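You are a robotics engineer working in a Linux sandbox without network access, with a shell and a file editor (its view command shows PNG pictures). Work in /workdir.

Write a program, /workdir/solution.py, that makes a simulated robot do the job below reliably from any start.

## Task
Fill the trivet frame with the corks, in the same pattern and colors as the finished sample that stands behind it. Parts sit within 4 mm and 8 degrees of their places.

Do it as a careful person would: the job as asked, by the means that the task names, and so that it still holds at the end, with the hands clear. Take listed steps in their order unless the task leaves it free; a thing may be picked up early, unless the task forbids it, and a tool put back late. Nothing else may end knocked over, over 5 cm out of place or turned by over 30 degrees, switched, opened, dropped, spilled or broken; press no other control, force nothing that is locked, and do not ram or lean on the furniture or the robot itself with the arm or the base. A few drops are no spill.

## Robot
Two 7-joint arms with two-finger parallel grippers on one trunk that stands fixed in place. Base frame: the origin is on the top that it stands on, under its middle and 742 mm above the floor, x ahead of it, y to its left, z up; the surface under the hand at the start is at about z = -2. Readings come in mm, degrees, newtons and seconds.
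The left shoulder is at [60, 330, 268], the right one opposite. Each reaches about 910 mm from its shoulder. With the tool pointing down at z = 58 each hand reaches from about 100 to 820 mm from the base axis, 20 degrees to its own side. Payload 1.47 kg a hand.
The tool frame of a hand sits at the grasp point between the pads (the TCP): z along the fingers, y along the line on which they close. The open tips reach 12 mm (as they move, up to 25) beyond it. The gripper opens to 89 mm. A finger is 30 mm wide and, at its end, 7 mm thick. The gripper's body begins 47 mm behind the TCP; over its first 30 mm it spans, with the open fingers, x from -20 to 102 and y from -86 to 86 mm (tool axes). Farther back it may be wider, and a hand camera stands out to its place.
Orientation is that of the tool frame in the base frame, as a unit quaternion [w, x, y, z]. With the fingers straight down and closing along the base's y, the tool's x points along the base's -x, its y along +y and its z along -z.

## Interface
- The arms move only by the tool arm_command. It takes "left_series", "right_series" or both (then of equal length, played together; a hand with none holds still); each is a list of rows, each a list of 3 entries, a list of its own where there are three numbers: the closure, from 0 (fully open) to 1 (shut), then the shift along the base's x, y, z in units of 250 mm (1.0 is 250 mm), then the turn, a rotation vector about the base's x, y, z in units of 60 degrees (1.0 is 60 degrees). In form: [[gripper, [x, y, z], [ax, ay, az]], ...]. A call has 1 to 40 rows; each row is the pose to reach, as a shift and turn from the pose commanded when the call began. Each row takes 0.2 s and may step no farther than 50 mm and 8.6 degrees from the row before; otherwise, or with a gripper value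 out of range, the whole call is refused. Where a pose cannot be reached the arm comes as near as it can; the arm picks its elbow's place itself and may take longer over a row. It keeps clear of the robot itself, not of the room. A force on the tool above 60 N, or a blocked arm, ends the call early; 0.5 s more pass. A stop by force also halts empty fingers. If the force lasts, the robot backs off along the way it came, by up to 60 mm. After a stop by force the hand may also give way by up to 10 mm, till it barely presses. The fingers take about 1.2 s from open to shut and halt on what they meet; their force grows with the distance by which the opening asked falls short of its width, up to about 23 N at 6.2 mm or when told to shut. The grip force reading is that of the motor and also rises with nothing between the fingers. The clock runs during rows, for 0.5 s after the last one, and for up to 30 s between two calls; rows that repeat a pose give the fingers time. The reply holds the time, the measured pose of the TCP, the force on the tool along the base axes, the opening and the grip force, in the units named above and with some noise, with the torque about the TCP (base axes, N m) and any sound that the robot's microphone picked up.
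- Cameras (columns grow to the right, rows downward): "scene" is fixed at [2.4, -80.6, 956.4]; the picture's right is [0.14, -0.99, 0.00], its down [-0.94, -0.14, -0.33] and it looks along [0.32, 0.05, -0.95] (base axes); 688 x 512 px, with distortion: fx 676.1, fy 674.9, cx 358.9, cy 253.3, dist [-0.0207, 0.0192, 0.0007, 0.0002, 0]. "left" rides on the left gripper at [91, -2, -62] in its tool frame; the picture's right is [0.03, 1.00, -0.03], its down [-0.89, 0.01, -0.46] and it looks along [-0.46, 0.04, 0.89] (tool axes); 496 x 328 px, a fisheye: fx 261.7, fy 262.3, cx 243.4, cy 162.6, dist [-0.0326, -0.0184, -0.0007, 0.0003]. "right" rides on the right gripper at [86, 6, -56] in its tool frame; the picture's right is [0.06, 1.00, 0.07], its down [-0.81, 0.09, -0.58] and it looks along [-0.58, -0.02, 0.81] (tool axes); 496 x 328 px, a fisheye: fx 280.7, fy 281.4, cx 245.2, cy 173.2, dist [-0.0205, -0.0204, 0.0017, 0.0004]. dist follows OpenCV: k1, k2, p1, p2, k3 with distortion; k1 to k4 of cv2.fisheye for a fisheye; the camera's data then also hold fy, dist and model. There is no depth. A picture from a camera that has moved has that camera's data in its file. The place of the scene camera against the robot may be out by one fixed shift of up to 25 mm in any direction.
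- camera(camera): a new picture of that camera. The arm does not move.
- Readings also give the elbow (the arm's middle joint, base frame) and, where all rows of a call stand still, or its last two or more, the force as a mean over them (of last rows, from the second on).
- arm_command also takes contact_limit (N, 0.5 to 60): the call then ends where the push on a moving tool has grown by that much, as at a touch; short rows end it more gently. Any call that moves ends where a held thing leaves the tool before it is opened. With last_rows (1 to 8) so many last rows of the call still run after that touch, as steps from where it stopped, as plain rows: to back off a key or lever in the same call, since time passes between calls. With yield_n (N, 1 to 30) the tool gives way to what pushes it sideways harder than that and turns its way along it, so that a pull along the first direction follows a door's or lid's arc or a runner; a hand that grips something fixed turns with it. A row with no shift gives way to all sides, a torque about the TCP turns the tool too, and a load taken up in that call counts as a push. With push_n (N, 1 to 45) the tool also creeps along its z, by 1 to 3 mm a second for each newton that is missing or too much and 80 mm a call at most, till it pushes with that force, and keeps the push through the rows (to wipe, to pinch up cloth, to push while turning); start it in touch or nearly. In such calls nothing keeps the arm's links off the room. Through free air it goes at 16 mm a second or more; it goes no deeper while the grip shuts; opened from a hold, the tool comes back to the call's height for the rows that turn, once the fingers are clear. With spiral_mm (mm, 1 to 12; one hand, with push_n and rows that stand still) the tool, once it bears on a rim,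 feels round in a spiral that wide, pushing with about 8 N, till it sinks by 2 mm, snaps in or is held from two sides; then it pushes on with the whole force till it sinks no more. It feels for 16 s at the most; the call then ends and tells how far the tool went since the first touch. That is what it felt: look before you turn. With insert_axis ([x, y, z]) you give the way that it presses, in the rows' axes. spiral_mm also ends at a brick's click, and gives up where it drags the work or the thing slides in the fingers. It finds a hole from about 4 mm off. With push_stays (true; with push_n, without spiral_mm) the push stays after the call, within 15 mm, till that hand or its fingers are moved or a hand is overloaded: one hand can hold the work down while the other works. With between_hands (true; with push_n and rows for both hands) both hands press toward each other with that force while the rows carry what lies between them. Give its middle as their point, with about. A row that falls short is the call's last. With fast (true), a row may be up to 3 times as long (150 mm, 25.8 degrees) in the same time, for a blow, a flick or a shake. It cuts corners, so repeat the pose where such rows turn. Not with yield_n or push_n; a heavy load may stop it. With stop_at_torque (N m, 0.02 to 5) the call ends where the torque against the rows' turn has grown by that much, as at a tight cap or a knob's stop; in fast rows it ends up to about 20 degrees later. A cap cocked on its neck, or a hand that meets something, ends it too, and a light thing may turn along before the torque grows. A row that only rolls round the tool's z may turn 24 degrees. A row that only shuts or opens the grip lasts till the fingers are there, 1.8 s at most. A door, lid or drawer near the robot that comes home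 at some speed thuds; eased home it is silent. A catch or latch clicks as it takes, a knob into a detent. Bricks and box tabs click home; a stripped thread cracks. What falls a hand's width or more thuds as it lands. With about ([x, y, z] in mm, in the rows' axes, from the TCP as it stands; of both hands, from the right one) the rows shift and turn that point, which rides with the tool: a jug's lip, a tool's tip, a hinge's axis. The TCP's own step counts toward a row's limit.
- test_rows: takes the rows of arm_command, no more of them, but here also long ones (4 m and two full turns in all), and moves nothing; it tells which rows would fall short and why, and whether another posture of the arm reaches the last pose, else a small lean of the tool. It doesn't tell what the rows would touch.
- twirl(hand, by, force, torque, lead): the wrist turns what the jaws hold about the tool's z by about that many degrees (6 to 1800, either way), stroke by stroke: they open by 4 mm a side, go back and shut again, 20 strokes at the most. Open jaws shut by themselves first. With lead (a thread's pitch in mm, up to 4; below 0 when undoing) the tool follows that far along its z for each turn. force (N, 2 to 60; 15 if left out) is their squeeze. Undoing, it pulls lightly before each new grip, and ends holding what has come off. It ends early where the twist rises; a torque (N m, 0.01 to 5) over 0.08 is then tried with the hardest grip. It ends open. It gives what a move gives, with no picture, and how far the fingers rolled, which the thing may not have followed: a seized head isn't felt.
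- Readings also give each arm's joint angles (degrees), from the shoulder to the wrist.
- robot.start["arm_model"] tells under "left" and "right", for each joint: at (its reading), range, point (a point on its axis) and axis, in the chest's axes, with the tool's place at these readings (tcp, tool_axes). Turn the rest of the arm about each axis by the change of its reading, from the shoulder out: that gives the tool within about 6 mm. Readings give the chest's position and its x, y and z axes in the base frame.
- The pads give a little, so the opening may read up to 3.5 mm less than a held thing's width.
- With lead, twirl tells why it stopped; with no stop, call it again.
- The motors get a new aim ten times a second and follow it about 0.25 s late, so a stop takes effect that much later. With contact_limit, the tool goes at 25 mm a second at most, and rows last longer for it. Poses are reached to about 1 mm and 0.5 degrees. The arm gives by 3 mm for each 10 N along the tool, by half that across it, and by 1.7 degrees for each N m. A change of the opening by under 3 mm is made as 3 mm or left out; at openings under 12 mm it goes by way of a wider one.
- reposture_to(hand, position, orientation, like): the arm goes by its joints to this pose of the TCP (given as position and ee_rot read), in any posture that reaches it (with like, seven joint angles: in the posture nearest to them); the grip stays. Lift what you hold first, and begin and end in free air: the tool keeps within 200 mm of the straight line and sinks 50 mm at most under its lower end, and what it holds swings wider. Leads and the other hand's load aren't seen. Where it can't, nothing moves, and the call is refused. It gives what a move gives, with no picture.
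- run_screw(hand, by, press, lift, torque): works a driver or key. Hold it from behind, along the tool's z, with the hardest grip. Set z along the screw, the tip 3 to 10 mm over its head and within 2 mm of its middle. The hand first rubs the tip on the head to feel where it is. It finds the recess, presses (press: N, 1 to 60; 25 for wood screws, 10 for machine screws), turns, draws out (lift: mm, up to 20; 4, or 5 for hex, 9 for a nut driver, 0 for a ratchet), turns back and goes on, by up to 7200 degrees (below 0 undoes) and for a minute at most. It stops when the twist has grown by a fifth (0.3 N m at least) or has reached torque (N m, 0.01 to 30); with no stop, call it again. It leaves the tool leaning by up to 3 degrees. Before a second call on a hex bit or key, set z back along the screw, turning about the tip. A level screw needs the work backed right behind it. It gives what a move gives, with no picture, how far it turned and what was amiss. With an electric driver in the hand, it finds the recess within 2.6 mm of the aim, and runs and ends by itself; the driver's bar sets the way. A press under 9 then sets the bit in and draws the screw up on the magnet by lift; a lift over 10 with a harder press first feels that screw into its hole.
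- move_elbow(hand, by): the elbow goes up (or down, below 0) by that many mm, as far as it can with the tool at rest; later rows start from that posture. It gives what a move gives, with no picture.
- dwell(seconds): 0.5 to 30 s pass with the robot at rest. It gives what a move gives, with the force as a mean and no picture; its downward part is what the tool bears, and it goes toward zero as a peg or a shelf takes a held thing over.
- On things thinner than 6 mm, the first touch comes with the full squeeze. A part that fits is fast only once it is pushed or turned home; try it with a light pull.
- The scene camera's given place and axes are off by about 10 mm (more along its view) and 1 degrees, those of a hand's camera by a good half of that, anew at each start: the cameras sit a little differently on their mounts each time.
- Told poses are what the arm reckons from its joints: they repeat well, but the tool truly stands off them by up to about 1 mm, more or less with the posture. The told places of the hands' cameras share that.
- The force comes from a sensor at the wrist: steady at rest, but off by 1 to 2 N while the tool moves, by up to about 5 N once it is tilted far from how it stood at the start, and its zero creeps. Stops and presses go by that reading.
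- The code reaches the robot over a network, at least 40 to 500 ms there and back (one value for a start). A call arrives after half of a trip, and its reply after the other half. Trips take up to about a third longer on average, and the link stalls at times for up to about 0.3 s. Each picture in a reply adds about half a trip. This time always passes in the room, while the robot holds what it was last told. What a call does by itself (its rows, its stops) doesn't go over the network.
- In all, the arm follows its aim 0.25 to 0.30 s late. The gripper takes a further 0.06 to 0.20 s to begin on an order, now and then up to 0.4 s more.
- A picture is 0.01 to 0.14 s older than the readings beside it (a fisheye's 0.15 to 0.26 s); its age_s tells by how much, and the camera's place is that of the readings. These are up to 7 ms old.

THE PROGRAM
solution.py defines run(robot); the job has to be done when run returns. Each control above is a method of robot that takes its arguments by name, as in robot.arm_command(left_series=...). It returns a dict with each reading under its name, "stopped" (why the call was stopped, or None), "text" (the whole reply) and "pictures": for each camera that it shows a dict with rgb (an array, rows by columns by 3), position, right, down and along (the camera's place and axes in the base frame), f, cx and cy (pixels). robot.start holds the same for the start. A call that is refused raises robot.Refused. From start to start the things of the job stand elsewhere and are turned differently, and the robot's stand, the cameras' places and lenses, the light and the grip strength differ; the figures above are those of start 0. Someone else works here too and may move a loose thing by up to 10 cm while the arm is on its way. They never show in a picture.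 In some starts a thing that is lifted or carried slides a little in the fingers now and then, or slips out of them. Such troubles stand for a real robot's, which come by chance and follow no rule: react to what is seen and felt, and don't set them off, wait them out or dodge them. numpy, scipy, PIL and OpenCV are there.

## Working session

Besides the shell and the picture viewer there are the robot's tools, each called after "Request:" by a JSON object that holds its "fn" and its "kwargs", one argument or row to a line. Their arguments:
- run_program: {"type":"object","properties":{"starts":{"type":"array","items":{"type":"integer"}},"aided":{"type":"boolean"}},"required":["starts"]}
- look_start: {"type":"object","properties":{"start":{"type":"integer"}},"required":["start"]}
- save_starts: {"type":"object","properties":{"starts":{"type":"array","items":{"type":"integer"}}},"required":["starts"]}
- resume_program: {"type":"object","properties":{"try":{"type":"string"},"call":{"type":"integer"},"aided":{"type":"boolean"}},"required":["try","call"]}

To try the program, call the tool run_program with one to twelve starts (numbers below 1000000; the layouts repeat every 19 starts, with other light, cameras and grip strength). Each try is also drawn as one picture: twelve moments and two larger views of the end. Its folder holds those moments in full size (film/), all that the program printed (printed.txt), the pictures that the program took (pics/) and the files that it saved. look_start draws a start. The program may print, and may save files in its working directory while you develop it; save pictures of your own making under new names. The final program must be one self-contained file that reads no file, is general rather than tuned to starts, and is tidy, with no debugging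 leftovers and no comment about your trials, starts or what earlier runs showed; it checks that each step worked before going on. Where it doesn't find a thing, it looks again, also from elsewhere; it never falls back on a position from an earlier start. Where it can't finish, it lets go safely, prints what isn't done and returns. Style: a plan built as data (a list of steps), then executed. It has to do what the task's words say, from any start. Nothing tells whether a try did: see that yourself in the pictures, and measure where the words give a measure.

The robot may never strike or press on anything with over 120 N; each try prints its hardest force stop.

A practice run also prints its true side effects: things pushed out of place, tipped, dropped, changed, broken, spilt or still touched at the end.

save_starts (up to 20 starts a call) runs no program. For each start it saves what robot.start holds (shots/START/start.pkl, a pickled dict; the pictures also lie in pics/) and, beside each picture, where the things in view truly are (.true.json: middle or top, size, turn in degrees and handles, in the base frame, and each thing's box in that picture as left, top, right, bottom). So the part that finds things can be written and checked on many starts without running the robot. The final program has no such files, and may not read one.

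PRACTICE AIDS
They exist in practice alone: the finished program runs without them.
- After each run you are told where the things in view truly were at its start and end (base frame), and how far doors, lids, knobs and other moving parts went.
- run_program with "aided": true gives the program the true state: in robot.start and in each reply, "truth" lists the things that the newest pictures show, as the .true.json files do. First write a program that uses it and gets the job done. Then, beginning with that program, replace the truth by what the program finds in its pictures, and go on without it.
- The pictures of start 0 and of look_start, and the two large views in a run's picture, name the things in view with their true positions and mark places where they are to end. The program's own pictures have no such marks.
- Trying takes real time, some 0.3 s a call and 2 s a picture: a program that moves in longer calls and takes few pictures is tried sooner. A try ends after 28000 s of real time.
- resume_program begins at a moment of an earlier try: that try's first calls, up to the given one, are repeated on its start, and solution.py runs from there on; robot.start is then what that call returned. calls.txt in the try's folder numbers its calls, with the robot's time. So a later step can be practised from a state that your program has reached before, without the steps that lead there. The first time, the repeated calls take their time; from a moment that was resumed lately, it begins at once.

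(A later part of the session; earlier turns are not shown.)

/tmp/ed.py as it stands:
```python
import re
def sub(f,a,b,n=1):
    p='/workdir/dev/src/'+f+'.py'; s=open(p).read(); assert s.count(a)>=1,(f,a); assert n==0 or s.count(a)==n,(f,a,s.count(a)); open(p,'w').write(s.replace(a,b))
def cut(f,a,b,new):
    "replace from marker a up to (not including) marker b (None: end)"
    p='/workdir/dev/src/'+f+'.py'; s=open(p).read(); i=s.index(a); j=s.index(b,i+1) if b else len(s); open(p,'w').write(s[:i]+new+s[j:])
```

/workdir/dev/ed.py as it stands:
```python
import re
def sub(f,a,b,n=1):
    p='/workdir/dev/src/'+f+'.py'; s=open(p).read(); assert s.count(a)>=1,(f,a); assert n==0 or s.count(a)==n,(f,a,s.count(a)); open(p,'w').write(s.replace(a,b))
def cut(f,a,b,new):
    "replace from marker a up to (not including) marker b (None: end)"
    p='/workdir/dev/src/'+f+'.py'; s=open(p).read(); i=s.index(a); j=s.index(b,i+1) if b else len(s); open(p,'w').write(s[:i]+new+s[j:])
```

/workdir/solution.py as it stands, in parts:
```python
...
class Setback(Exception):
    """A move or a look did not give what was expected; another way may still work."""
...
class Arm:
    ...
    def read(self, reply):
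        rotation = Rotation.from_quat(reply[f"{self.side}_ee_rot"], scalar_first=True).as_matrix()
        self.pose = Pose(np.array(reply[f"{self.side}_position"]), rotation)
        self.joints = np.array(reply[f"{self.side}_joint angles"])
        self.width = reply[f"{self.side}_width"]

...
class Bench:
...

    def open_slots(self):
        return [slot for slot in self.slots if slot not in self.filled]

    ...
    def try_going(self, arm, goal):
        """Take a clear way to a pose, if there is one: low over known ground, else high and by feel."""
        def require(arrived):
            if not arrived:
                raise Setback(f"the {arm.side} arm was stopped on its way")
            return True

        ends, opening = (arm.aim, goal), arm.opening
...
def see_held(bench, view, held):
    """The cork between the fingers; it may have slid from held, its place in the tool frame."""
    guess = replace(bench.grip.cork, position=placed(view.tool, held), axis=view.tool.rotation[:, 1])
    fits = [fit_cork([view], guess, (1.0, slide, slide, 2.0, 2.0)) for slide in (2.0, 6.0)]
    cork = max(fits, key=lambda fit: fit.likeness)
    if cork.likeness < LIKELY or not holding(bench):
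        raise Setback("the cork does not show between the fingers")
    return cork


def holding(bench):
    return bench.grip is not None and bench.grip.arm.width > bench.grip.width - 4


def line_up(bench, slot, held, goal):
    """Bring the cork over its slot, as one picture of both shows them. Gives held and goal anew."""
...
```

Request:
{"fn": "run_program", "kwargs": {
  "starts": [313,314,315,316,317,318,319,320,321,322]
}}

```text
start 313: the program ran to its end; ended at 816 s after 393 calls; force stops 0; side effects: none; picture: runs/026_start313/film.png
truly, at the start (base frame, mm): trivet frame middle [290.0, 115.0, 6.0], turned -46.0 degrees; plain cork middle [438.0, 334.0, 13.0], turned 66.0 degrees; plain cork middle [469.0, 403.0, 13.0], turned 66.0 degrees; stained cork middle [362.0, -198.0, 13.0], turned 62.0 degrees; stained cork middle [403.0, -125.0, 13.0], turned 61.0 degrees; plain cork middle [391.0, 354.0, 13.0], turned 66.0 degrees; plain cork middle [422.0, 424.0, 13.0], turned 66.0 degrees; stained cork middle [320.0, -175.0, 13.0], turned 63.0 degrees; stained cork middle [355.0, -109.0, 13.0], turned 62.0 degrees; plain cork middle [343.0, 375.0, 13.0], turned 66.0 degrees; plain cork middle [374.0, 445.0, 13.0], turned 66.0 degrees; stained cork middle [277.0, -152.0, 13.0], turned 62.0 degrees; stained cork middle [313.0, -86.0, 13.0], turned 62.0 degrees; plain cork middle [296.0, 396.0, 13.0], turned 66.0 degrees; plain cork middle [327.0, 466.0, 13.0], turned 64.0 degrees; stained cork middle [233.0, -118.0, 15.0], turned 3.0 degrees
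truly, at the end (base frame, mm): trivet frame middle [290.0, 115.0, 6.0], turned -46.0 degrees; plain cork middle [299.0, 188.0, 17.0], turned 134.0 degrees; plain cork middle [362.0, 121.0, 17.0], turned 134.0 degrees; stained cork middle [249.0, 90.0, 17.0], turned -136.0 degrees; stained cork middle [316.0, 154.0, 17.0], turned -137.0 degrees; plain cork middle [216.0, 108.0, 17.0], turned 134.0 degrees; plain cork middle [282.0, 42.0, 17.0], turned 135.0 degrees; stained cork middle [314.0, 90.0, 17.0], turned 44.0 degrees; stained cork middle [329.0, 74.0, 17.0], turned 45.0 degrees; plain cork middle [283.0, 172.0, 17.0], turned 135.0 degrees; plain cork middle [297.0, 57.0, 17.0], turned -45.0 degrees; stained cork middle [264.0, 75.0, 17.0], turned 43.0 degrees; stained cork middle [250.0, 155.0, 17.0], turned 45.0 degrees; plain cork middle [232.0, 122.0, 17.0], turned -46.0 degrees; plain cork middle [347.0, 106.0, 17.0], turned 134.0 degrees; stained cork middle [330.0, 139.0, 17.0], turned -137.0 degrees
lift the left hand clear
lift the right hand clear
fold the left arm away
fold the right arm away
find the frame
calibrate the left camera
calibrate the right camera
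read the sample
find the corks
fill stained slot A of cell (0, 1)
fill stained slot B of cell (0, 1)
fill stained slot A of cell (0, -1)
fill stained slot B of cell (0, -1)
fill plain slot A of cell (-1, 1)
fill plain slot B of cell (-1, 1)
fill plain slot A of cell (1, 1)
fill plain slot B of cell (1, 1)
fill plain slot A of cell (-1, -1)
fill plain slot B of cell (-1, -1)
fill plain slot A of cell (1, -1)
fill plain slot B of cell (1, -1)
fill stained slot A of cell (-1, 0)
fill stained slot B of cell (-1, 0)
fill stained slot A of cell (1, 0)
fill stained slot B of cell (1, 0)
fill plain slot A of cell (0, 0)
fill plain slot B of cell (0, 0)
inspect the frame
fold the left arm away
fold the right arm away
Done: the frame is filled like the sample.

start 314: the program ran to its end; ended at 820 s after 367 calls; force stops 0; side effects: none; picture: runs/026_start314/film.png
truly, at the start (base frame, mm): trivet frame middle [312.0, 114.0, 6.0], turned -96.0 degrees; plain cork middle [529.0, 312.0, 13.0], turned 83.0 degrees; plain cork middle [537.0, 382.0, 13.0], turned 83.0 degrees; stained cork middle [425.0, -171.0, 16.0], turned 165.0 degrees; stained cork middle [426.0, -110.0, 13.0], turned 82.0 degrees; plain cork middle [476.0, 326.0, 13.0], turned 85.0 degrees; plain cork middle [483.0, 389.0, 13.0], turned 83.0 degrees; stained cork middle [361.0, -179.0, 13.0], turned 82.0 degrees; stained cork middle [372.0, -102.0, 13.0], turned 82.0 degrees; plain cork middle [450.0, 140.0, 5.0], turned 94.0 degrees; plain cork middle [429.0, 395.0, 13.0], turned 83.0 degrees; stained cork middle [306.0, -172.0, 13.0], turned 82.0 degrees; stained cork middle [317.0, -95.0, 13.0], turned -98.0 degrees; plain cork middle [366.0, 330.0, 13.0], turned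 84.0 degrees; plain cork middle [375.0, 401.0, 13.0], turned 83.0 degrees; stained cork middle [252.0, -164.0, 13.0], turned 82.0 degrees
truly, at the end (base frame, mm): trivet frame middle [312.0, 114.0, 6.0], turned -96.0 degrees; plain cork middle [324.0, 113.0, 17.0], turned 84.0 degrees; plain cork middle [302.0, 115.0, 17.0], turned 84.0 degrees; stained cork middle [363.0, 119.0, 17.0], turned 174.0 degrees; stained cork middle [308.0, 77.0, 17.0], turned -6.0 degrees; plain cork middle [366.0, 59.0, 17.0], turned -96.0 degrees; plain cork middle [344.0, 61.0, 17.0], turned 84.0 degrees; stained cork middle [262.0, 108.0, 17.0], turned -6.0 degrees; stained cork middle [305.0, 53.0, 17.0], turned -6.0 degrees; plain cork middle [245.0, 71.0, 17.0], turned -96.0 degrees; plain cork middle [355.0, 160.0, 17.0], turned 84.0 degrees; stained cork middle [360.0, 97.0, 17.0], turned -6.0 degrees; stained cork middle [319.0, 175.0, 17.0], turned 174.0 degrees; plain cork middle [256.0, 171.0, 17.0], turned 84.0 degrees; plain cork middle [270.0, 68.0, 17.0], turned 84.0 degrees; stained cork middle [265.0, 130.0, 17.0], turned -6.0 degrees
lift the left hand clear
lift the right hand clear
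fold the left arm away
fold the right arm away
find the frame
calibrate the left camera
calibrate the right camera
read the sample
find the corks
fill stained slot A of cell (0, 1)
fill stained slot B of cell (0, 1)
fill stained slot A of cell (0, -1)
fill stained slot B of cell (0, -1)
fill plain slot A of cell (-1, 1)
fill plain slot B of cell (-1, 1)
  the cork is not seen to lie in its slot
free the hand
inspect the frame
fill plain slot A of cell (-1, -1)
fill plain slot B of cell (-1, -1)
fill plain slot A of cell (1, 1)
fill plain slot B of cell (1, 1)
fill plain slot A of cell (1, -1)
fill plain slot B of cell (1, -1)
fill stained slot A of cell (-1, 0)
fill stained slot B of cell (-1, 0)
fill stained slot A of cell (1, 0)
fill stained slot B of cell (1, 0)
fill plain slot A of cell (0, 0)
fill plain slot B of cell (0, 0)
inspect the frame
fold the left arm away
fold the right arm away
Done: the frame is filled like the sample.

start 315: the program ran to its end; ended at 786 s after 353 calls; force stops 0; side effects: none; picture: runs/026_start315/film.png
truly, at the start (base frame, mm): trivet frame middle [327.0, -58.0, 7.0], turned -80.0 degrees; plain cork middle [522.0, 187.0, 15.0], turned 84.0 degrees; plain cork middle [529.0, 257.0, 15.0], turned 84.0 degrees; stained cork middle [446.0, -320.0, 15.0], turned 75.0 degrees; stained cork middle [465.0, -245.0, 15.0], turned 75.0 degrees; plain cork middle [476.0, 197.0, 18.0], turned 111.0 degrees; plain cork middle [480.0, 262.0, 15.0], turned 84.0 degrees; stained cork middle [430.0, -296.0, 15.0], turned -105.0 degrees; stained cork middle [416.0, -232.0, 15.0], turned 76.0 degrees; plain cork middle [424.0, 196.0, 15.0], turned 84.0 degrees; plain cork middle [431.0, 267.0, 15.0], turned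 84.0 degrees; stained cork middle [350.0, -279.0, 18.0], turned 167.0 degrees; stained cork middle [365.0, -223.0, 15.0], turned 76.0 degrees; plain cork middle [375.0, 201.0, 15.0], turned 84.0 degrees; plain cork middle [382.0, 272.0, 15.0], turned 84.0 degrees; stained cork middle [297.0, -282.0, 15.0], turned 76.0 degrees
truly, at the end (base frame, mm): trivet frame middle [327.0, -58.0, 7.0], turned -80.0 degrees; plain cork middle [316.0, -59.0, 18.0], turned 100.0 degrees; plain cork middle [338.0, -55.0, 18.0], turned 100.0 degrees; stained cork middle [372.0, -40.0, 18.0], turned 10.0 degrees; stained cork middle [278.0, -55.0, 18.0], turned -171.0 degrees; plain cork middle [282.0, -17.0, 18.0], turned 99.0 degrees; plain cork middle [355.0, -4.0, 18.0], turned 99.0 degrees; stained cork middle [375.0, -61.0, 18.0], turned -170.0 degrees; stained cork middle [320.0, -22.0, 18.0], turned 10.0 degrees; plain cork middle [261.0, -21.0, 18.0], turned 99.0 degrees; plain cork middle [392.0, -95.0, 18.0], turned 100.0 degrees; stained cork middle [317.0, 1.0, 18.0], turned -170.0 degrees; stained cork middle [333.0, -93.0, 18.0], turned 10.0 degrees; plain cork middle [298.0, -111.0, 18.0], turned 99.0 degrees; plain cork middle [371.0, -98.0, 18.0], turned 100.0 degrees; stained cork middle [282.0, -76.0, 18.0], turned 9.0 degrees
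lift the left hand clear
lift the right hand clear
fold the left arm away
fold the right arm away
find the frame
calibrate the left camera
calibrate the right camera
read the sample
find the corks
fill stained slot A of cell (0, -1)
fill stained slot B of cell (0, -1)
fill stained slot A of cell (0, 1)
fill stained slot B of cell (0, 1)
fill plain slot A of cell (-1, -1)
fill plain slot B of cell (-1, -1)
fill plain slot A of cell (-1, 1)
fill plain slot B of cell (-1, 1)
fill plain slot A of cell (1, -1)
fill plain slot B of cell (1, -1)
fill plain slot A of cell (1, 1)
fill plain slot B of cell (1, 1)
fill stained slot A of cell (-1, 0)
fill stained slot B of cell (-1, 0)
fill stained slot A of cell (1, 0)
fill stained slot B of cell (1, 0)
fill plain slot A of cell (0, 0)
fill plain slot B of cell (0, 0)
inspect the frame
fold the left arm away
fold the right arm away
Done: the frame is filled like the sample.

start 316: the program ran to its end; ended at 837 s after 415 calls; force stops 0; side effects: none; picture: runs/026_start316/film.png
truly, at the start (base frame, mm): trivet frame middle [311.0, 150.0, 9.0], turned -67.0 degrees; plain cork middle [498.0, 338.0, 16.0], turned 98.0 degrees; plain cork middle [486.0, 418.0, 16.0], turned 98.0 degrees; stained cork middle [357.0, -138.0, 16.0], turned 87.0 degrees; stained cork middle [362.0, -51.0, 16.0], turned -93.0 degrees; plain cork middle [446.0, 337.0, 16.0], turned 98.0 degrees; plain cork middle [435.0, 410.0, 16.0], turned 98.0 degrees; stained cork middle [302.0, -135.0, 16.0], turned 87.0 degrees; stained cork middle [296.0, -41.0, 19.0], turned 77.0 degrees; plain cork middle [395.0, 323.0, 16.0], turned 97.0 degrees; plain cork middle [383.0, 403.0, 16.0], turned 98.0 degrees; stained cork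 middle [247.0, -132.0, 16.0], turned 87.0 degrees; stained cork middle [251.0, -53.0, 16.0], turned 87.0 degrees; plain cork middle [344.0, 316.0, 16.0], turned 98.0 degrees; plain cork middle [332.0, 395.0, 16.0], turned 98.0 degrees; stained cork middle [192.0, -129.0, 16.0], turned 87.0 degrees
truly, at the end (base frame, mm): trivet frame middle [312.0, 150.0, 9.0], turned -67.0 degrees; plain cork middle [365.0, 119.0, 20.0], turned 113.0 degrees; plain cork middle [386.0, 128.0, 20.0], turned 113.0 degrees; stained cork middle [352.0, 180.0, 20.0], turned -157.0 degrees; stained cork middle [297.0, 185.0, 20.0], turned -157.0 degrees; plain cork middle [349.0, 219.0, 20.0], turned 113.0 degrees; plain cork middle [297.0, 90.0, 20.0], turned 113.0 degrees; stained cork middle [271.0, 121.0, 20.0], turned 23.0 degrees; stained cork middle [288.0, 205.0, 20.0], turned -157.0 degrees; plain cork middle [258.0, 181.0, 20.0], turned 113.0 degrees; plain cork middle [275.0, 81.0, 20.0], turned 113.0 degrees; stained cork middle [261.0, 141.0, 20.0], turned 23.0 degrees; stained cork middle [336.0, 95.0, 20.0], turned 23.0 degrees; plain cork middle [236.0, 172.0, 20.0], turned 113.0 degrees; plain cork middle [327.0, 211.0, 20.0], turned 113.0 degrees; stained cork middle [361.0, 159.0, 20.0], turned 23.0 degrees
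lift the left hand clear
lift the right hand clear
fold the left arm away
fold the right arm away
find the frame
calibrate the left camera
calibrate the right camera
read the sample
find the corks
fill stained slot A of cell (0, 1)
fill stained slot B of cell (0, 1)
fill stained slot A of cell (0, -1)
fill stained slot B of cell (0, -1)
fill plain slot A of cell (-1, 1)
fill plain slot B of cell (-1, 1)
fill plain slot A of cell (1, 1)
fill plain slot B of cell (1, 1)
fill plain slot A of cell (-1, -1)
fill plain slot B of cell (-1, -1)
fill plain slot A of cell (1, -1)
fill plain slot B of cell (1, -1)
fill stained slot A of cell (-1, 0)
fill stained slot B of cell (-1, 0)
fill stained slot A of cell (1, 0)
fill stained slot B of cell (1, 0)
  the left arm was stopped on its way
free the hand
inspect the frame
fill stained slot B of cell (1, 0)
fill plain slot A of cell (0, 0)
fill plain slot B of cell (0, 0)
inspect the frame
fold the left arm away
fold the right arm away
Done: the frame is filled like the sample.

start 317: the program ran to its end; ended at 794 s after 393 calls; force stops 0; side effects: none; picture: runs/026_start317/film.png
truly, at the start (base frame, mm): trivet frame middle [253.0, 55.0, 3.0], turned -100.0 degrees; plain cork middle [459.0, 231.0, 10.0], turned 69.0 degrees; plain cork middle [486.0, 301.0, 10.0], turned 69.0 degrees; stained cork middle [298.0, -180.0, 9.0], turned 81.0 degrees; stained cork middle [308.0, -112.0, 9.0], turned 79.0 degrees; plain cork middle [411.0, 250.0, 10.0], turned 69.0 degrees; plain cork middle [438.0, 320.0, 10.0], turned 69.0 degrees; stained cork middle [244.0, -172.0, 9.0], turned 81.0 degrees; stained cork middle [257.0, -90.0, 9.0], turned -101.0 degrees; plain cork middle [362.0, 269.0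, 10.0], turned 69.0 degrees; plain cork middle [389.0, 339.0, 10.0], turned 69.0 degrees; stained cork middle [192.0, -157.0, 9.0], turned -98.0 degrees; stained cork middle [201.0, -93.0, 9.0], turned 81.0 degrees; plain cork middle [314.0, 288.0, 10.0], turned 69.0 degrees; plain cork middle [341.0, 358.0, 10.0], turned 69.0 degrees; stained cork middle [168.0, -157.0, 9.0], turned -90.0 degrees
truly, at the end (base frame, mm): trivet frame middle [253.0, 55.0, 3.0], turned -100.0 degrees; plain cork middle [265.0, 53.0, 14.0], turned 81.0 degrees; plain cork middle [242.0, 57.0, 14.0], turned 80.0 degrees; stained cork middle [299.0, 36.0, 14.0], turned 171.0 degrees; stained cork middle [243.0, -4.0, 14.0], turned 170.0 degrees; plain cork middle [224.0, 108.0, 14.0], turned 80.0 degrees; plain cork middle [186.0, 18.0, 14.0], turned 80.0 degrees; stained cork middle [204.0, 52.0, 14.0], turned -10.0 degrees; stained cork middle [259.0, 92.0, 14.0], turned -10.0 degrees; plain cork middle [202.0, 112.0, 14.0], turned 80.0 degrees; plain cork middle [319.0, 92.0, 14.0], turned 80.0 degrees; stained cork middle [207.0, 74.0, 14.0], turned -10.0 degrees; stained cork middle [264.0, 113.0, 14.0], turned -10.0 degrees; plain cork middle [298.0, 96.0, 14.0], turned 81.0 degrees; plain cork middle [281.0, 2.0, 14.0], turned 80.0 degrees; stained cork middle [302.0, 57.0, 14.0], turned -9.0 degrees
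lift the left hand clear
lift the right hand clear
fold the left arm away
fold the right arm away
find the frame
calibrate the left camera
calibrate the right camera
read the sample
find the corks
fill stained slot A of cell (0, 1)
fill stained slot B of cell (0, 1)
  the left arm was stopped on its way
free the hand
inspect the frame
put a stray cork right
inspect the frame
fill stained slot B of cell (0, 1)
fill stained slot A of cell (0, -1)
fill stained slot B of cell (0, -1)
fill plain slot A of cell (-1, 1)
fill plain slot B of cell (-1, 1)
fill plain slot A of cell (1, 1)
fill plain slot B of cell (1, 1)
fill plain slot A of cell (-1, -1)
fill plain slot B of cell (-1, -1)
  the cork is not seen to lie in its slot
free the hand
inspect the frame
fill plain slot A of cell (1, -1)
fill plain slot B of cell (1, -1)
fill stained slot A of cell (-1, 0)
fill stained slot B of cell (-1, 0)
fill stained slot A of cell (1, 0)
fill stained slot B of cell (1, 0)
fill plain slot A of cell (0, 0)
fill plain slot B of cell (0, 0)
inspect the frame
fold the left arm away
fold the right arm away
Done: the frame is filled like the sample.

start 318: the program ran to its end; ended at 854 s after 399 calls; force stops 0; side effects: none; picture: runs/026_start318/film.png
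truly, at the start (base frame, mm): trivet frame middle [299.0, 56.0, 2.0], turned -63.0 degrees; plain cork middle [501.0, 273.0, 10.0], turned 77.0 degrees; plain cork middle [518.0, 345.0, 10.0], turned 77.0 degrees; stained cork middle [417.0, -228.0, 9.0], turned 83.0 degrees; stained cork middle [426.0, -150.0, 9.0], turned 83.0 degrees; plain cork middle [449.0, 291.0, 10.0], turned -101.0 degrees; plain cork middle [466.0, 363.0, 10.0], turned 78.0 degrees; stained cork middle [365.0, -222.0, 9.0], turned 83.0 degrees; stained cork middle [374.0, -144.0, 9.0], turned 83.0 degrees; plain cork middle [394.0, 298.0, 10.0], turned -105.0 degrees; plain cork middle [411.0, 370.0, 10.0], turned 79.0 degrees; stained cork middle [319.0, -204.0, 11.0], turned 105.0 degrees; stained cork middle [318.0, -133.0, 11.0], turned -75.0 degrees; plain cork middle [341.0, 311.0, 10.0], turned 77.0 degrees; plain cork middle [358.0, 383.0, 10.0], turned -101.0 degrees; stained cork middle [262.0, -189.0, 11.0], turned 160.0 degrees
truly, at the end (base frame, mm): trivet frame middle [299.0, 56.0, 2.0], turned -63.0 degrees; plain cork middle [288.0, 51.0, 13.0], turned 117.0 degrees; plain cork middle [309.0, 61.0, 13.0], turned 116.0 degrees; stained cork middle [337.0, 87.0, 13.0], turned -154.0 degrees; stained cork middle [261.0, 24.0, 13.0], turned -154.0 degrees; plain cork middle [310.0, 115.0, 13.0], turned -63.0 degrees; plain cork middle [375.0, 40.0, 13.0], turned -63.0 degrees; stained cork middle [316.0, 23.0, 13.0], turned 27.0 degrees; stained cork middle [327.0, 2.0, 13.0], turned 26.0 degrees; plain cork middle [223.0, 72.0, 13.0], turned -63.0 degrees; plain cork middle [287.0, -5.0, 13.0], turned 117.0 degrees; stained cork middle [348.0, 67.0, 13.0], turned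 27.0 degrees; stained cork middle [271.0, 109.0, 13.0], turned -153.0 degrees; plain cork middle [244.0, 83.0, 13.0], turned 116.0 degrees; plain cork middle [267.0, -15.0, 13.0], turned -63.0 degrees; stained cork middle [251.0, 43.0, 13.0], turned 26.0 degrees
lift the left hand clear
lift the right hand clear
fold the left arm away
fold the right arm away
find the frame
calibrate the left camera
calibrate the right camera
read the sample
find the corks
fill stained slot A of cell (0, 1)
fill stained slot B of cell (0, 1)
fill stained slot A of cell (0, -1)
fill stained slot B of cell (0, -1)
fill plain slot A of cell (-1, 1)
fill plain slot B of cell (-1, 1)
fill plain slot A of cell (1, 1)
fill plain slot B of cell (1, 1)
fill plain slot A of cell (-1, -1)
fill plain slot B of cell (-1, -1)
fill plain slot A of cell (1, -1)
fill plain slot B of cell (1, -1)
fill stained slot A of cell (-1, 0)
fill stained slot B of cell (-1, 0)
fill stained slot A of cell (1, 0)
fill stained slot B of cell (1, 0)
fill plain slot A of cell (0, 0)
fill plain slot B of cell (0, 0)
inspect the frame
fold the left arm away
fold the right arm away
Done: the frame is filled like the sample.

start 319: the program ran to its end; ended at 877 s after 395 calls; force stops 0; side effects: none; picture: runs/026_start319/film.png
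truly, at the start (base frame, mm): trivet frame middle [316.0, -84.0, 5.0], turned -96.0 degrees; plain cork middle [427.0, 76.0, 11.0], turned 93.0 degrees; plain cork middle [423.0, 150.0, 11.0], turned 93.0 degrees; stained cork middle [319.0, -374.0, 12.0], turned 60.0 degrees; stained cork middle [356.0, -310.0, 12.0], turned 60.0 degrees; plain cork middle [374.0, 74.0, 11.0], turned 93.0 degrees; plain cork middle [371.0, 147.0, 11.0], turned 93.0 degrees; stained cork middle [271.0, -347.0, 12.0], turned 60.0 degrees; stained cork middle [308.0, -282.0, 12.0], turned -121.0 degrees; plain cork middle [322.0, 71.0, 11.0], turned 93.0 degrees; plain cork middle [319.0, 145.0, 11.0], turned 93.0 degrees; stained cork middle [224.0, -319.0, 12.0], turned 60.0 degrees; stained cork middle [261.0, -255.0, 12.0], turned 60.0 degrees; plain cork middle [281.0, 59.0, 14.0], turned 84.0 degrees; plain cork middle [266.0, 138.0, 11.0], turned 94.0 degrees; stained cork middle [176.0, -292.0, 12.0], turned 60.0 degrees
truly, at the end (base frame, mm): trivet frame middle [316.0, -84.0, 5.0], turned -96.0 degrees; plain cork middle [262.0, -30.0, 16.0], turned 84.0 degrees; plain cork middle [380.0, -43.0, 16.0], turned 83.0 degrees; stained cork middle [269.0, -67.0, 16.0], turned -6.0 degrees; stained cork middle [312.0, -121.0, 16.0], turned -6.0 degrees; plain cork middle [347.0, -136.0, 16.0], turned -96.0 degrees; plain cork middle [305.0, -83.0, 16.0], turned 84.0 degrees; stained cork middle [267.0, -91.0, 16.0], turned 174.0 degrees; stained cork middle [310.0, -143.0, 16.0], turned 173.0 degrees; plain cork middle [252.0, -126.0, 16.0], turned 84.0 degrees; plain cork middle [285.0, -32.0, 16.0], turned 84.0 degrees; stained cork middle [363.0, -101.0, 16.0],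 turned -6.0 degrees; stained cork middle [320.0, -46.0, 16.0], turned -6.0 degrees; plain cork middle [274.0, -128.0, 16.0], turned 84.0 degrees; plain cork middle [359.0, -40.0, 16.0], turned 83.0 degrees; stained cork middle [366.0, -78.0, 16.0], turned -6.0 degrees
lift the left hand clear
lift the right hand clear
fold the left arm away
fold the right arm away
find the frame
calibrate the left camera
calibrate the right camera
read the sample
find the corks
fill stained slot A of cell (0, -1)
fill stained slot B of cell (0, -1)
fill stained slot A of cell (0, 1)
fill stained slot B of cell (0, 1)
  the right arm was stopped on its way
free the hand
inspect the frame
fill stained slot B of cell (0, 1)
fill plain slot A of cell (-1, -1)
fill plain slot B of cell (-1, -1)
fill plain slot A of cell (1, -1)
fill plain slot B of cell (1, -1)
fill plain slot A of cell (-1, 1)
fill plain slot B of cell (-1, 1)
fill plain slot A of cell (1, 1)
fill plain slot B of cell (1, 1)
fill stained slot A of cell (-1, 0)
  the cork is not seen to lie in its slot
free the hand
inspect the frame
fill stained slot B of cell (-1, 0)
  the cork is not seen to lie in its slot
free the hand
inspect the frame
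fill stained slot A of cell (1, 0)
fill stained slot B of cell (1, 0)
fill plain slot A of cell (0, 0)
fill plain slot B of cell (0, 0)
  the right arm was stopped on its way
free the hand
inspect the frame
fill plain slot B of cell (0, 0)
inspect the frame
fold the left arm away
fold the right arm away
Done: the frame is filled like the sample.

start 320: the program ran to its end; ended at 1386 s after 617 calls; force stops 0; side effects: none; picture: runs/026_start320/film.png
truly, at the start (base frame, mm): trivet frame middle [237.0, 147.0, 5.0], turned -140.0 degrees; plain cork middle [403.0, 408.0, 12.0], turned 102.0 degrees; plain cork middle [559.0, 365.0, 4.0], turned 161.0 degrees; stained cork middle [441.0, -161.0, 15.0], turned -8.0 degrees; stained cork middle [467.0, -103.0, 12.0], turned 74.0 degrees; plain cork middle [355.0, 398.0, 12.0], turned 102.0 degrees; plain cork middle [339.0, 472.0, 12.0], turned 102.0 degrees; stained cork middle [392.0, -165.0, 12.0], turned 74.0 degrees; stained cork middle [414.0, -84.0, 12.0], turned 78.0 degrees; plain cork middle [308.0, 388.0, 12.0], turned 102.0 degrees; plain cork middle [292.0, 461.0, 12.0], turned 102.0 degrees; stained cork middle [338.0, -150.0, 12.0], turned 74.0 degrees; stained cork middle [359.0, -73.0, 12.0], turned 74.0 degrees; plain cork middle [281.0, 393.0, 12.0], turned -80.0 degrees; plain cork middle [245.0, 451.0, 12.0], turned 102.0 degrees; stained cork middle [284.0, -135.0, 12.0], turned 74.0 degrees
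truly, at the end (base frame, mm): trivet frame middle [237.0, 147.0, 5.0], turned -140.0 degrees; plain cork middle [312.0, 131.0, 16.0], turned -140.0 degrees; plain cork middle [244.0, 138.0, 16.0], turned 40.0 degrees; stained cork middle [277.0, 117.0, 16.0], turned -50.0 degrees; stained cork middle [191.0, 109.0, 16.0], turned -51.0 degrees; plain cork middle [162.0, 162.0, 16.0], turned 39.0 degrees; plain cork middle [176.0, 145.0, 16.0], turned 40.0 degrees; stained cork middle [258.0, 102.0, 16.0], turned 130.0 degrees; stained cork middle [283.0, 184.0, 16.0], turned 130.0 degrees; plain cork middle [236.0, 222.0, 16.0], turned -140.0 degrees; plain cork middle [223.0, 88.0, 16.0], turned 40.0 degrees; stained cork middle [215.0, 191.0, 16.0], turned -50.0 degrees; stained cork middle [265.0, 170.0, 16.0], turned 130.0 degrees; plain cork middle [251.0, 205.0, 16.0], turned 40.0 degrees; plain cork middle [237.0, 70.0, 16.0], turned 40.0 degrees; stained cork middle [198.0, 177.0, 16.0], turned -51.0 degrees
lift the left hand clear
lift the right hand clear
fold the left arm away
fold the right arm away
find the frame
calibrate the left camera
calibrate the right camera
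read the sample
find the corks
fill stained slot A of cell (0, -1)
fill stained slot B of cell (0, -1)
fill stained slot A of cell (0, 1)
fill stained slot B of cell (0, 1)
fill plain slot A of cell (-1, -1)
  the cork is not seen to lie in its slot
free the hand
inspect the frame
put a stray cork right
inspect the frame
fill plain slot B of cell (-1, -1)
  the cork is not seen to lie in its slot
free the hand
inspect the frame
put a stray cork right
inspect the frame
fill plain slot A of cell (-1, 1)
  the cork is not seen to lie in its slot
free the hand
inspect the frame
put a stray cork right
inspect the frame
put a stray cork right
inspect the frame
fill plain slot B of cell (-1, 1)
  something is in the way over the slot
free the hand
inspect the frame
put a stray cork right
inspect the frame
fill plain slot A of cell (-1, 1)
fill plain slot B of cell (-1, 1)
fill plain slot A of cell (1, -1)
fill plain slot B of cell (1, -1)
fill plain slot A of cell (1, 1)
fill plain slot B of cell (1, 1)
fill stained slot A of cell (-1, 0)
fill stained slot B of cell (-1, 0)
  the cork is not seen to lie in its slot
free the hand
inspect the frame
fill stained slot A of cell (1, 0)
fill stained slot B of cell (1, 0)
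fill plain slot A of cell (0, 0)
fill plain slot B of cell (0, 0)
inspect the frame
fold the left arm away
fold the right arm away
Done: the frame is filled like the sample.

start 321: the program ran to its end; ended at 925 s after 440 calls; force stops 0; side effects: none; picture: runs/026_start321/film.png
truly, at the start (base frame, mm): trivet frame middle [279.0, 251.0, 8.0], turned -75.0 degrees; plain cork middle [339.0, 479.0, 18.0], turned 37.0 degrees; plain cork middle [336.0, 537.0, 15.0], turned 94.0 degrees; stained cork middle [415.0, -29.0, 14.0], turned 96.0 degrees; stained cork middle [407.0, 48.0, 14.0], turned 96.0 degrees; plain cork middle [289.0, 466.0, 15.0], turned 93.0 degrees; plain cork middle [284.0, 533.0, 15.0], turned 94.0 degrees; stained cork middle [363.0, -34.0, 14.0], turned 96.0 degrees; stained cork middle [356.0, 42.0, 14.0], turned 96.0 degrees; plain cork middle [237.0, 456.0, 15.0], turned 94.0 degrees; plain cork middle [231.0, 529.0, 15.0], turned 94.0 degrees; stained cork middle [312.0, -40.0, 14.0], turned -86.0 degrees; stained cork middle [304.0, 37.0, 14.0], turned 96.0 degrees; plain cork middle [184.0, 452.0, 15.0], turned 94.0 degrees; plain cork middle [179.0, 526.0, 15.0], turned 94.0 degrees; stained cork middle [261.0, -45.0, 14.0], turned 96.0 degrees
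truly, at the end (base frame, mm): trivet frame middle [278.0, 251.0, 8.0], turned -75.0 degrees; plain cork middle [230.0, 185.0, 20.0], turned 105.0 degrees; plain cork middle [303.0, 310.0, 20.0], turned -74.0 degrees; stained cork middle [268.0, 290.0, 20.0], turned 15.0 degrees; stained cork middle [232.0, 226.0, 20.0], turned -166.0 degrees; plain cork middle [227.0, 291.0, 20.0], turned 105.0 degrees; plain cork middle [204.0, 284.0, 20.0], turned 105.0 degrees; stained cork middle [227.0, 248.0, 20.0], turned -166.0 degrees; stained cork middle [289.0, 213.0, 20.0], turned 15.0 degrees; plain cork middle [327.0, 316.0, 20.0], turned 106.0 degrees; plain cork middle [253.0, 191.0, 20.0], turned 105.0 degrees; stained cork middle [262.0, 313.0, 20.0], turned 15.0 degrees; stained cork middle [294.0, 189.0, 20.0], turned 15.0 degrees; plain cork middle [352.0, 217.0, 20.0], turned -77.0 degrees; plain cork middle [330.0, 211.0, 20.0], turned 103.0 degrees; stained cork middle [326.0, 275.0, 20.0], turned -166.0 degrees
lift the left hand clear
lift the right hand clear
fold the left arm away
fold the right arm away
find the frame
calibrate the left camera
calibrate the right camera
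read the sample
find the corks
fill stained slot A of cell (0, 1)
fill stained slot B of cell (0, 1)
fill stained slot A of cell (0, -1)
fill stained slot B of cell (0, -1)
fill plain slot A of cell (-1, 1)
fill plain slot B of cell (-1, 1)
  the cork is not seen to lie in its slot
free the hand
inspect the frame
fill plain slot A of cell (-1, -1)
  the cork is not seen to lie in its slot
free the hand
inspect the frame
fill plain slot B of cell (-1, -1)
fill plain slot A of cell (1, 1)
fill plain slot B of cell (1, 1)
fill plain slot A of cell (1, -1)
fill plain slot B of cell (1, -1)
fill stained slot A of cell (-1, 0)
  the cork is not seen to lie in its slot
free the hand
inspect the frame
fill stained slot B of cell (-1, 0)
fill stained slot A of cell (1, 0)
fill stained slot B of cell (1, 0)
fill plain slot A of cell (0, 0)
  the cork is not seen to lie in its slot
free the hand
inspect the frame
put a stray cork right
inspect the frame
fill plain slot B of cell (0, 0)
inspect the frame
fold the left arm away
fold the right arm away
Done: the frame is filled like the sample.

start 322: the program ran to its end; ended at 895 s after 420 calls; force stops 0; side effects: none; picture: runs/026_start322/film.png
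truly, at the start (base frame, mm): trivet frame middle [267.0, 220.0, 6.0], turned -79.0 degrees; plain cork middle [407.0, 462.0, 12.0], turned 99.0 degrees; plain cork middle [398.0, 520.0, 12.0], turned 99.0 degrees; stained cork middle [352.0, -86.0, 13.0], turned 87.0 degrees; stained cork middle [357.0, -4.0, 13.0], turned 87.0 degrees; plain cork middle [357.0, 445.0, 12.0], turned 100.0 degrees; plain cork middle [344.0, 523.0, 12.0], turned 99.0 degrees; stained cork middle [297.0, -93.0, 13.0], turned 87.0 degrees; stained cork middle [303.0, 0.0, 13.0], turned 87.0 degrees; plain cork middle [303.0, 449.0, 12.0], turned 100.0 degrees; plain cork middle [292.0, 514.0, 12.0], turned 99.0 degrees; stained cork middle [244.0, -79.0, 13.0], turned 87.0 degrees; stained cork middle [249.0, 3.0, 13.0], turned 87.0 degrees; plain cork middle [251.0, 436.0, 12.0], turned 99.0 degrees; plain cork middle [230.0, 502.0, 15.0], turned -85.0 degrees; stained cork middle [190.0, -76.0, 13.0], turned -94.0 degrees
truly, at the end (base frame, mm): trivet frame middle [267.0, 220.0, 6.0], turned -79.0 degrees; plain cork middle [314.0, 177.0, 17.0], turned 101.0 degrees; plain cork middle [319.0, 281.0, 17.0], turned -79.0 degrees; stained cork middle [319.0, 217.0, 17.0], turned 12.0 degrees; stained cork middle [259.0, 257.0, 17.0], turned 11.0 degrees; plain cork middle [195.0, 257.0, 17.0], turned 101.0 degrees; plain cork middle [237.0, 163.0, 17.0], turned 100.0 degrees; stained cork middle [314.0, 242.0, 17.0], turned 11.0 degrees; stained cork middle [274.0, 182.0, 17.0], turned 11.0 degrees; plain cork middle [215.0, 158.0, 17.0], turned 100.0 degrees; plain cork middle [218.0, 262.0, 17.0], turned 101.0 degrees; stained cork middle [254.0, 281.0, 17.0], turned -169.0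 degrees; stained cork middle [278.0, 158.0, 17.0], turned 11.0 degrees; plain cork middle [295.0, 276.0, 17.0], turned 101.0 degrees; plain cork middle [255.0, 217.0, 17.0], turned 101.0 degrees; stained cork middle [215.0, 221.0, 17.0], turned 11.0 degrees
lift the left hand clear
lift the right hand clear
fold the left arm away
fold the right arm away
find the frame
calibrate the left camera
calibrate the right camera
read the sample
find the corks
fill stained slot A of cell (0, 1)
fill stained slot B of cell (0, 1)
fill stained slot A of cell (0, -1)
fill stained slot B of cell (0, -1)
fill plain slot A of cell (-1, 1)
fill plain slot B of cell (-1, 1)
  the cork is not seen to lie in its slot
free the hand
inspect the frame
fill plain slot A of cell (-1, -1)
fill plain slot B of cell (-1, -1)
fill plain slot A of cell (1, 1)
  the cork is not seen to lie in its slot
free the hand
inspect the frame
put a stray cork right
inspect the frame
fill plain slot B of cell (1, 1)
fill plain slot A of cell (1, -1)
fill plain slot B of cell (1, -1)
  the cork is not seen to lie in its slot
free the hand
inspect the frame
fill stained slot A of cell (-1, 0)
fill stained slot B of cell (-1, 0)
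fill stained slot A of cell (1, 0)
fill stained slot B of cell (1, 0)
  the cork is not seen to lie in its slot
free the hand
inspect the frame
fill plain slot A of cell (0, 0)
  the cork is not seen to lie in its slot
free the hand
inspect the frame
put a stray cork right
inspect the frame
fill plain slot B of cell (0, 0)
inspect the frame
fold the left arm away
fold the right arm away
Done: the frame is filled like the sample.
```

```bash
cd /workdir && cp solution.py dev/final_026.py; grep -H -i 'left the\|leant\|block\|refus' runs/026*/calls.txt | cut -c1-200; awk '{$1=$2=$3=""; print}' runs/026*/calls.txt | cut -c1-100 | sed 's/row [0-9]*/row N/' | sort | uniq -c | sort -rn | head; ls runs/026_start316 runs/026_start316/film; ls runs/026_start316/pics | tail -6
```

```text
   2502    arm_command
    991    camera
    698    reposture_to
runs/026_start316:
calls.txt
film
film.png
pics
printed.txt
solution.py

runs/026_start316/film:
00_0s.png
01_28s.png
02_70s.png
03_103s.png
04_136s.png
05_196s.png
06_250s.png
07_352s.png
08_439s.png
09_547s.png
10_753s.png
11_837s.png
459_left.json
459_left.png
461_left.json
461_left.png
463_left.json
463_left.png
```

```bash
cd /workdir && cat > dev/ends.py <<'E'
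import glob,sys,cv2,numpy as np
ims=[]
for d in sorted(glob.glob('runs/'+sys.argv[1]+'*')):
    im=cv2.imread(sorted(glob.glob(d+'/film/*.png'))[-1]); im=cv2.resize(im,(500,372),interpolation=cv2.INTER_AREA)
    cv2.putText(im,d[14:],(4,18),0,.6,(0,255,0),2); ims.append(im)
while len(ims)%4: ims.append(0*ims[0])
cv2.imwrite('ends_'+sys.argv[1]+'.png',np.vstack([np.hstack(ims[i:i+4]) for i in range(0,len(ims),4)]))
E
python dev/ends.py 026
```

```text
(no output)
```

View /workdir/ends_026.png

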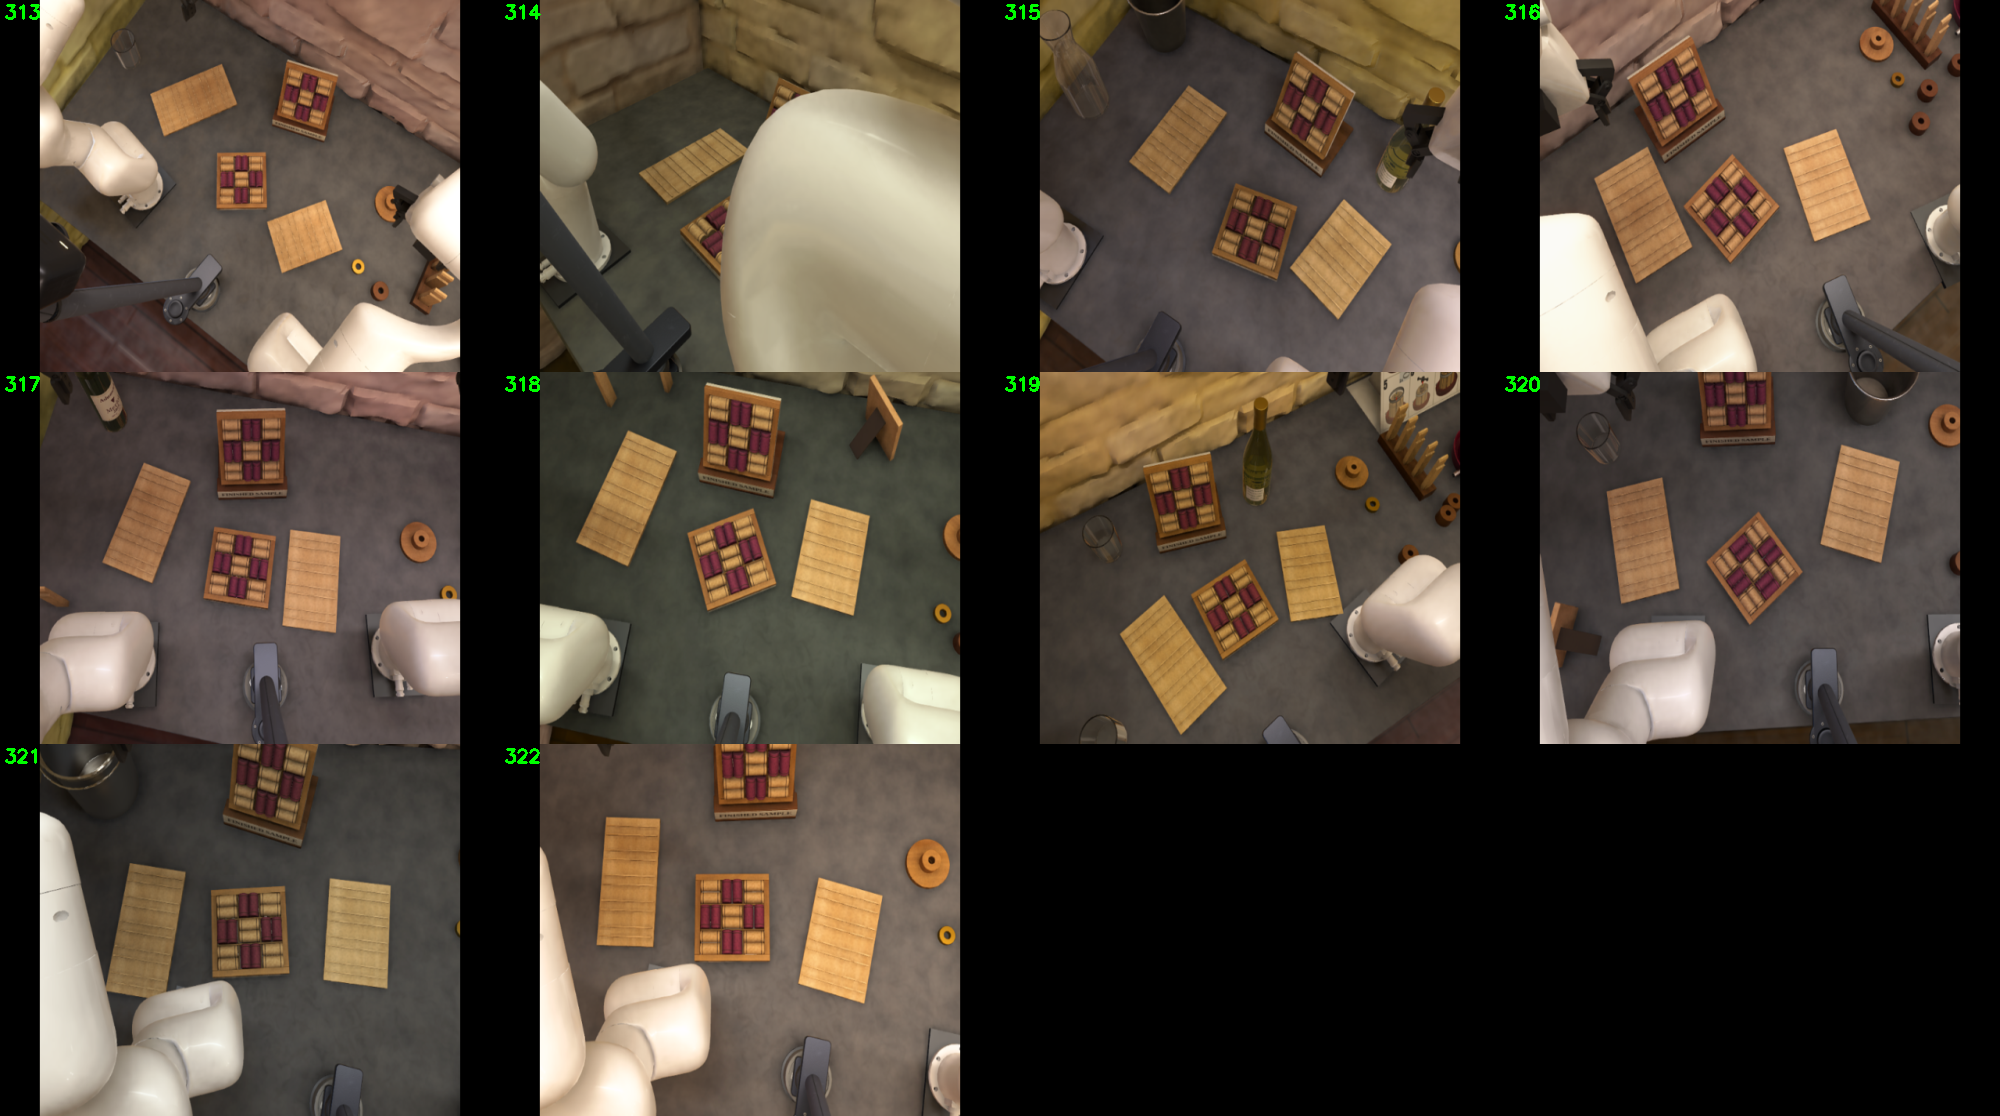

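```bash
cd /workdir && cat > dev/measure.py <<'E'
import numpy as np
T={320:((237,147,-140),"312 131 -140;244 138 40;277 117 -50;191 109 -51;162 162 39;176 145 40;258 102 130;283 184 130;236 222 -140;223 88 40;215 191 -50;265 170 130;251 205 40;237 70 40;198 177 -51"),
321:((278,251,-75),"230 185 105;303 310 -74;268 290 15;232 226 -166;227 291 105;204 284 105;227 248 -166;289 213 15;327 316 106;253 191 105;262 313 15;294 189 15;352 217 -77;330 211 103;326 275 -166"),
322:((267,220,-79),"314 177 101;319 281 -79;319 217 12;259 257 11;195 257 101;237 163 100;314 242 11;274 182 11;215 158 100;218 262 101;254 281 -169;278 158 11;295 276 101;255 217 101;215 221 11"),
314:((312,114,-96),"324 113 84;302 115 84;363 119 174;308 77 -6;366 59 -96;344 61 84;262 108 -6;305 53 -6;245 71 -96;355 160 84;360 97 -6;319 175 174;256 171 84;270 68 84;265 130 -6")}
for k,((x,y,a),s) in T.items():
    C=np.array([r.split() for r in s.split(';')],float); z=((C[:,0]-x)+1j*(C[:,1]-y))*np.exp(-1j*np.radians(a))
    S=np.array([49.3*(i+1j*j)+11*h*(1 if (i+j)%2 else 1j) for i in (-1,0,1) for j in (-1,0,1) for h in (-1,1)])
    e=min((np.abs(z[:,None]-sc*S).min(1) for sc in np.arange(.9,1.1,.002)),key=lambda e:(e**2).sum())
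    print(k,'worst mm',e.max().round(1),'worst deg',np.abs((C[:,2]-a+45)%90-45).max())
E
python dev/measure.py; python - <<'E'
import glob,cv2,numpy as np
f=sorted(glob.glob('/workdir/runs/026_start314/pics/*.png'))[-2:]
cv2.imwrite('/workdir/end_314.png',np.hstack([cv2.imread(x) for x in f]))
E
cat > /tmp/e12.py <<'E'
exec(open('/workdir/dev/ed.py').read())
sub('i_hand','''def holding(bench):
    return bench.grip is not None and bench.grip.arm.width > bench.grip.width - 4


''','')
sub('i_hand','holding(bench)','bench.holding()',0)
sub('j_job','holding(bench)','bench.holding()',0)
sub('g_cell','''    def open_slots(self):''','''    def holding(self):
        return self.grip is not None and self.grip.arm.width > self.grip.width - 4

    def open_slots(self):''')
sub('g_cell','''        def require(arrived):
            if not arrived:
''','''        def require(arrived):
            if self.grip and not self.holding():
                raise Setback("the cork slipped out")
            if not arrived:
''')
E
python /tmp/e12.py; sh dev/final.sh; diff dev/final_026.py solution.py | grep -c '^[<>]'; OMP_NUM_THREADS=1 python dev/kin.py 0 6 0
```

```text
320 worst mm 2.1 worst deg 1.0
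321 worst mm 1.9 worst deg 2.0
322 worst mm 1.8 worst deg 1.0
314 worst mm 1.7 worst deg 0.0
unused ['__init__', '_', 'run'] undefined []
1761 lines, longest 120
19
020_start209 0 0 [38, 1, 4, 15] 9 {}
014_start69 12 0 [36, 1, 5, 15] 9 {}
020_start215 6 0 [39, 1, 3, 16] 9 {}
020_start210 1 0 [38, 2, 4, 15] 8 {}
```

View /workdir/end_314.png

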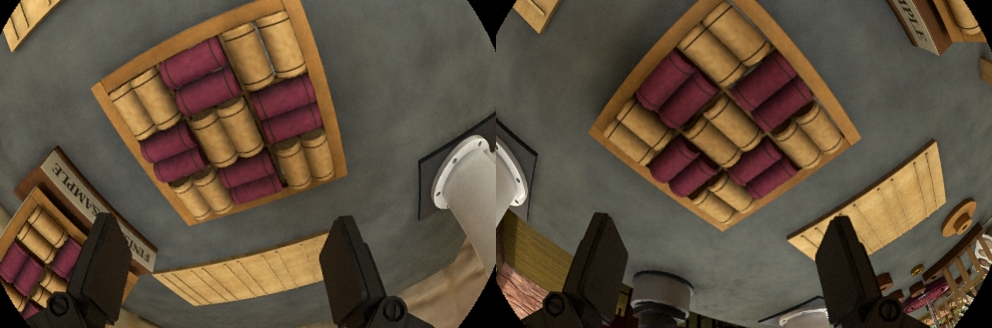

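```bash
cd /workdir && cp solution.py dev/final_027.py
```

```text
(no output)
```

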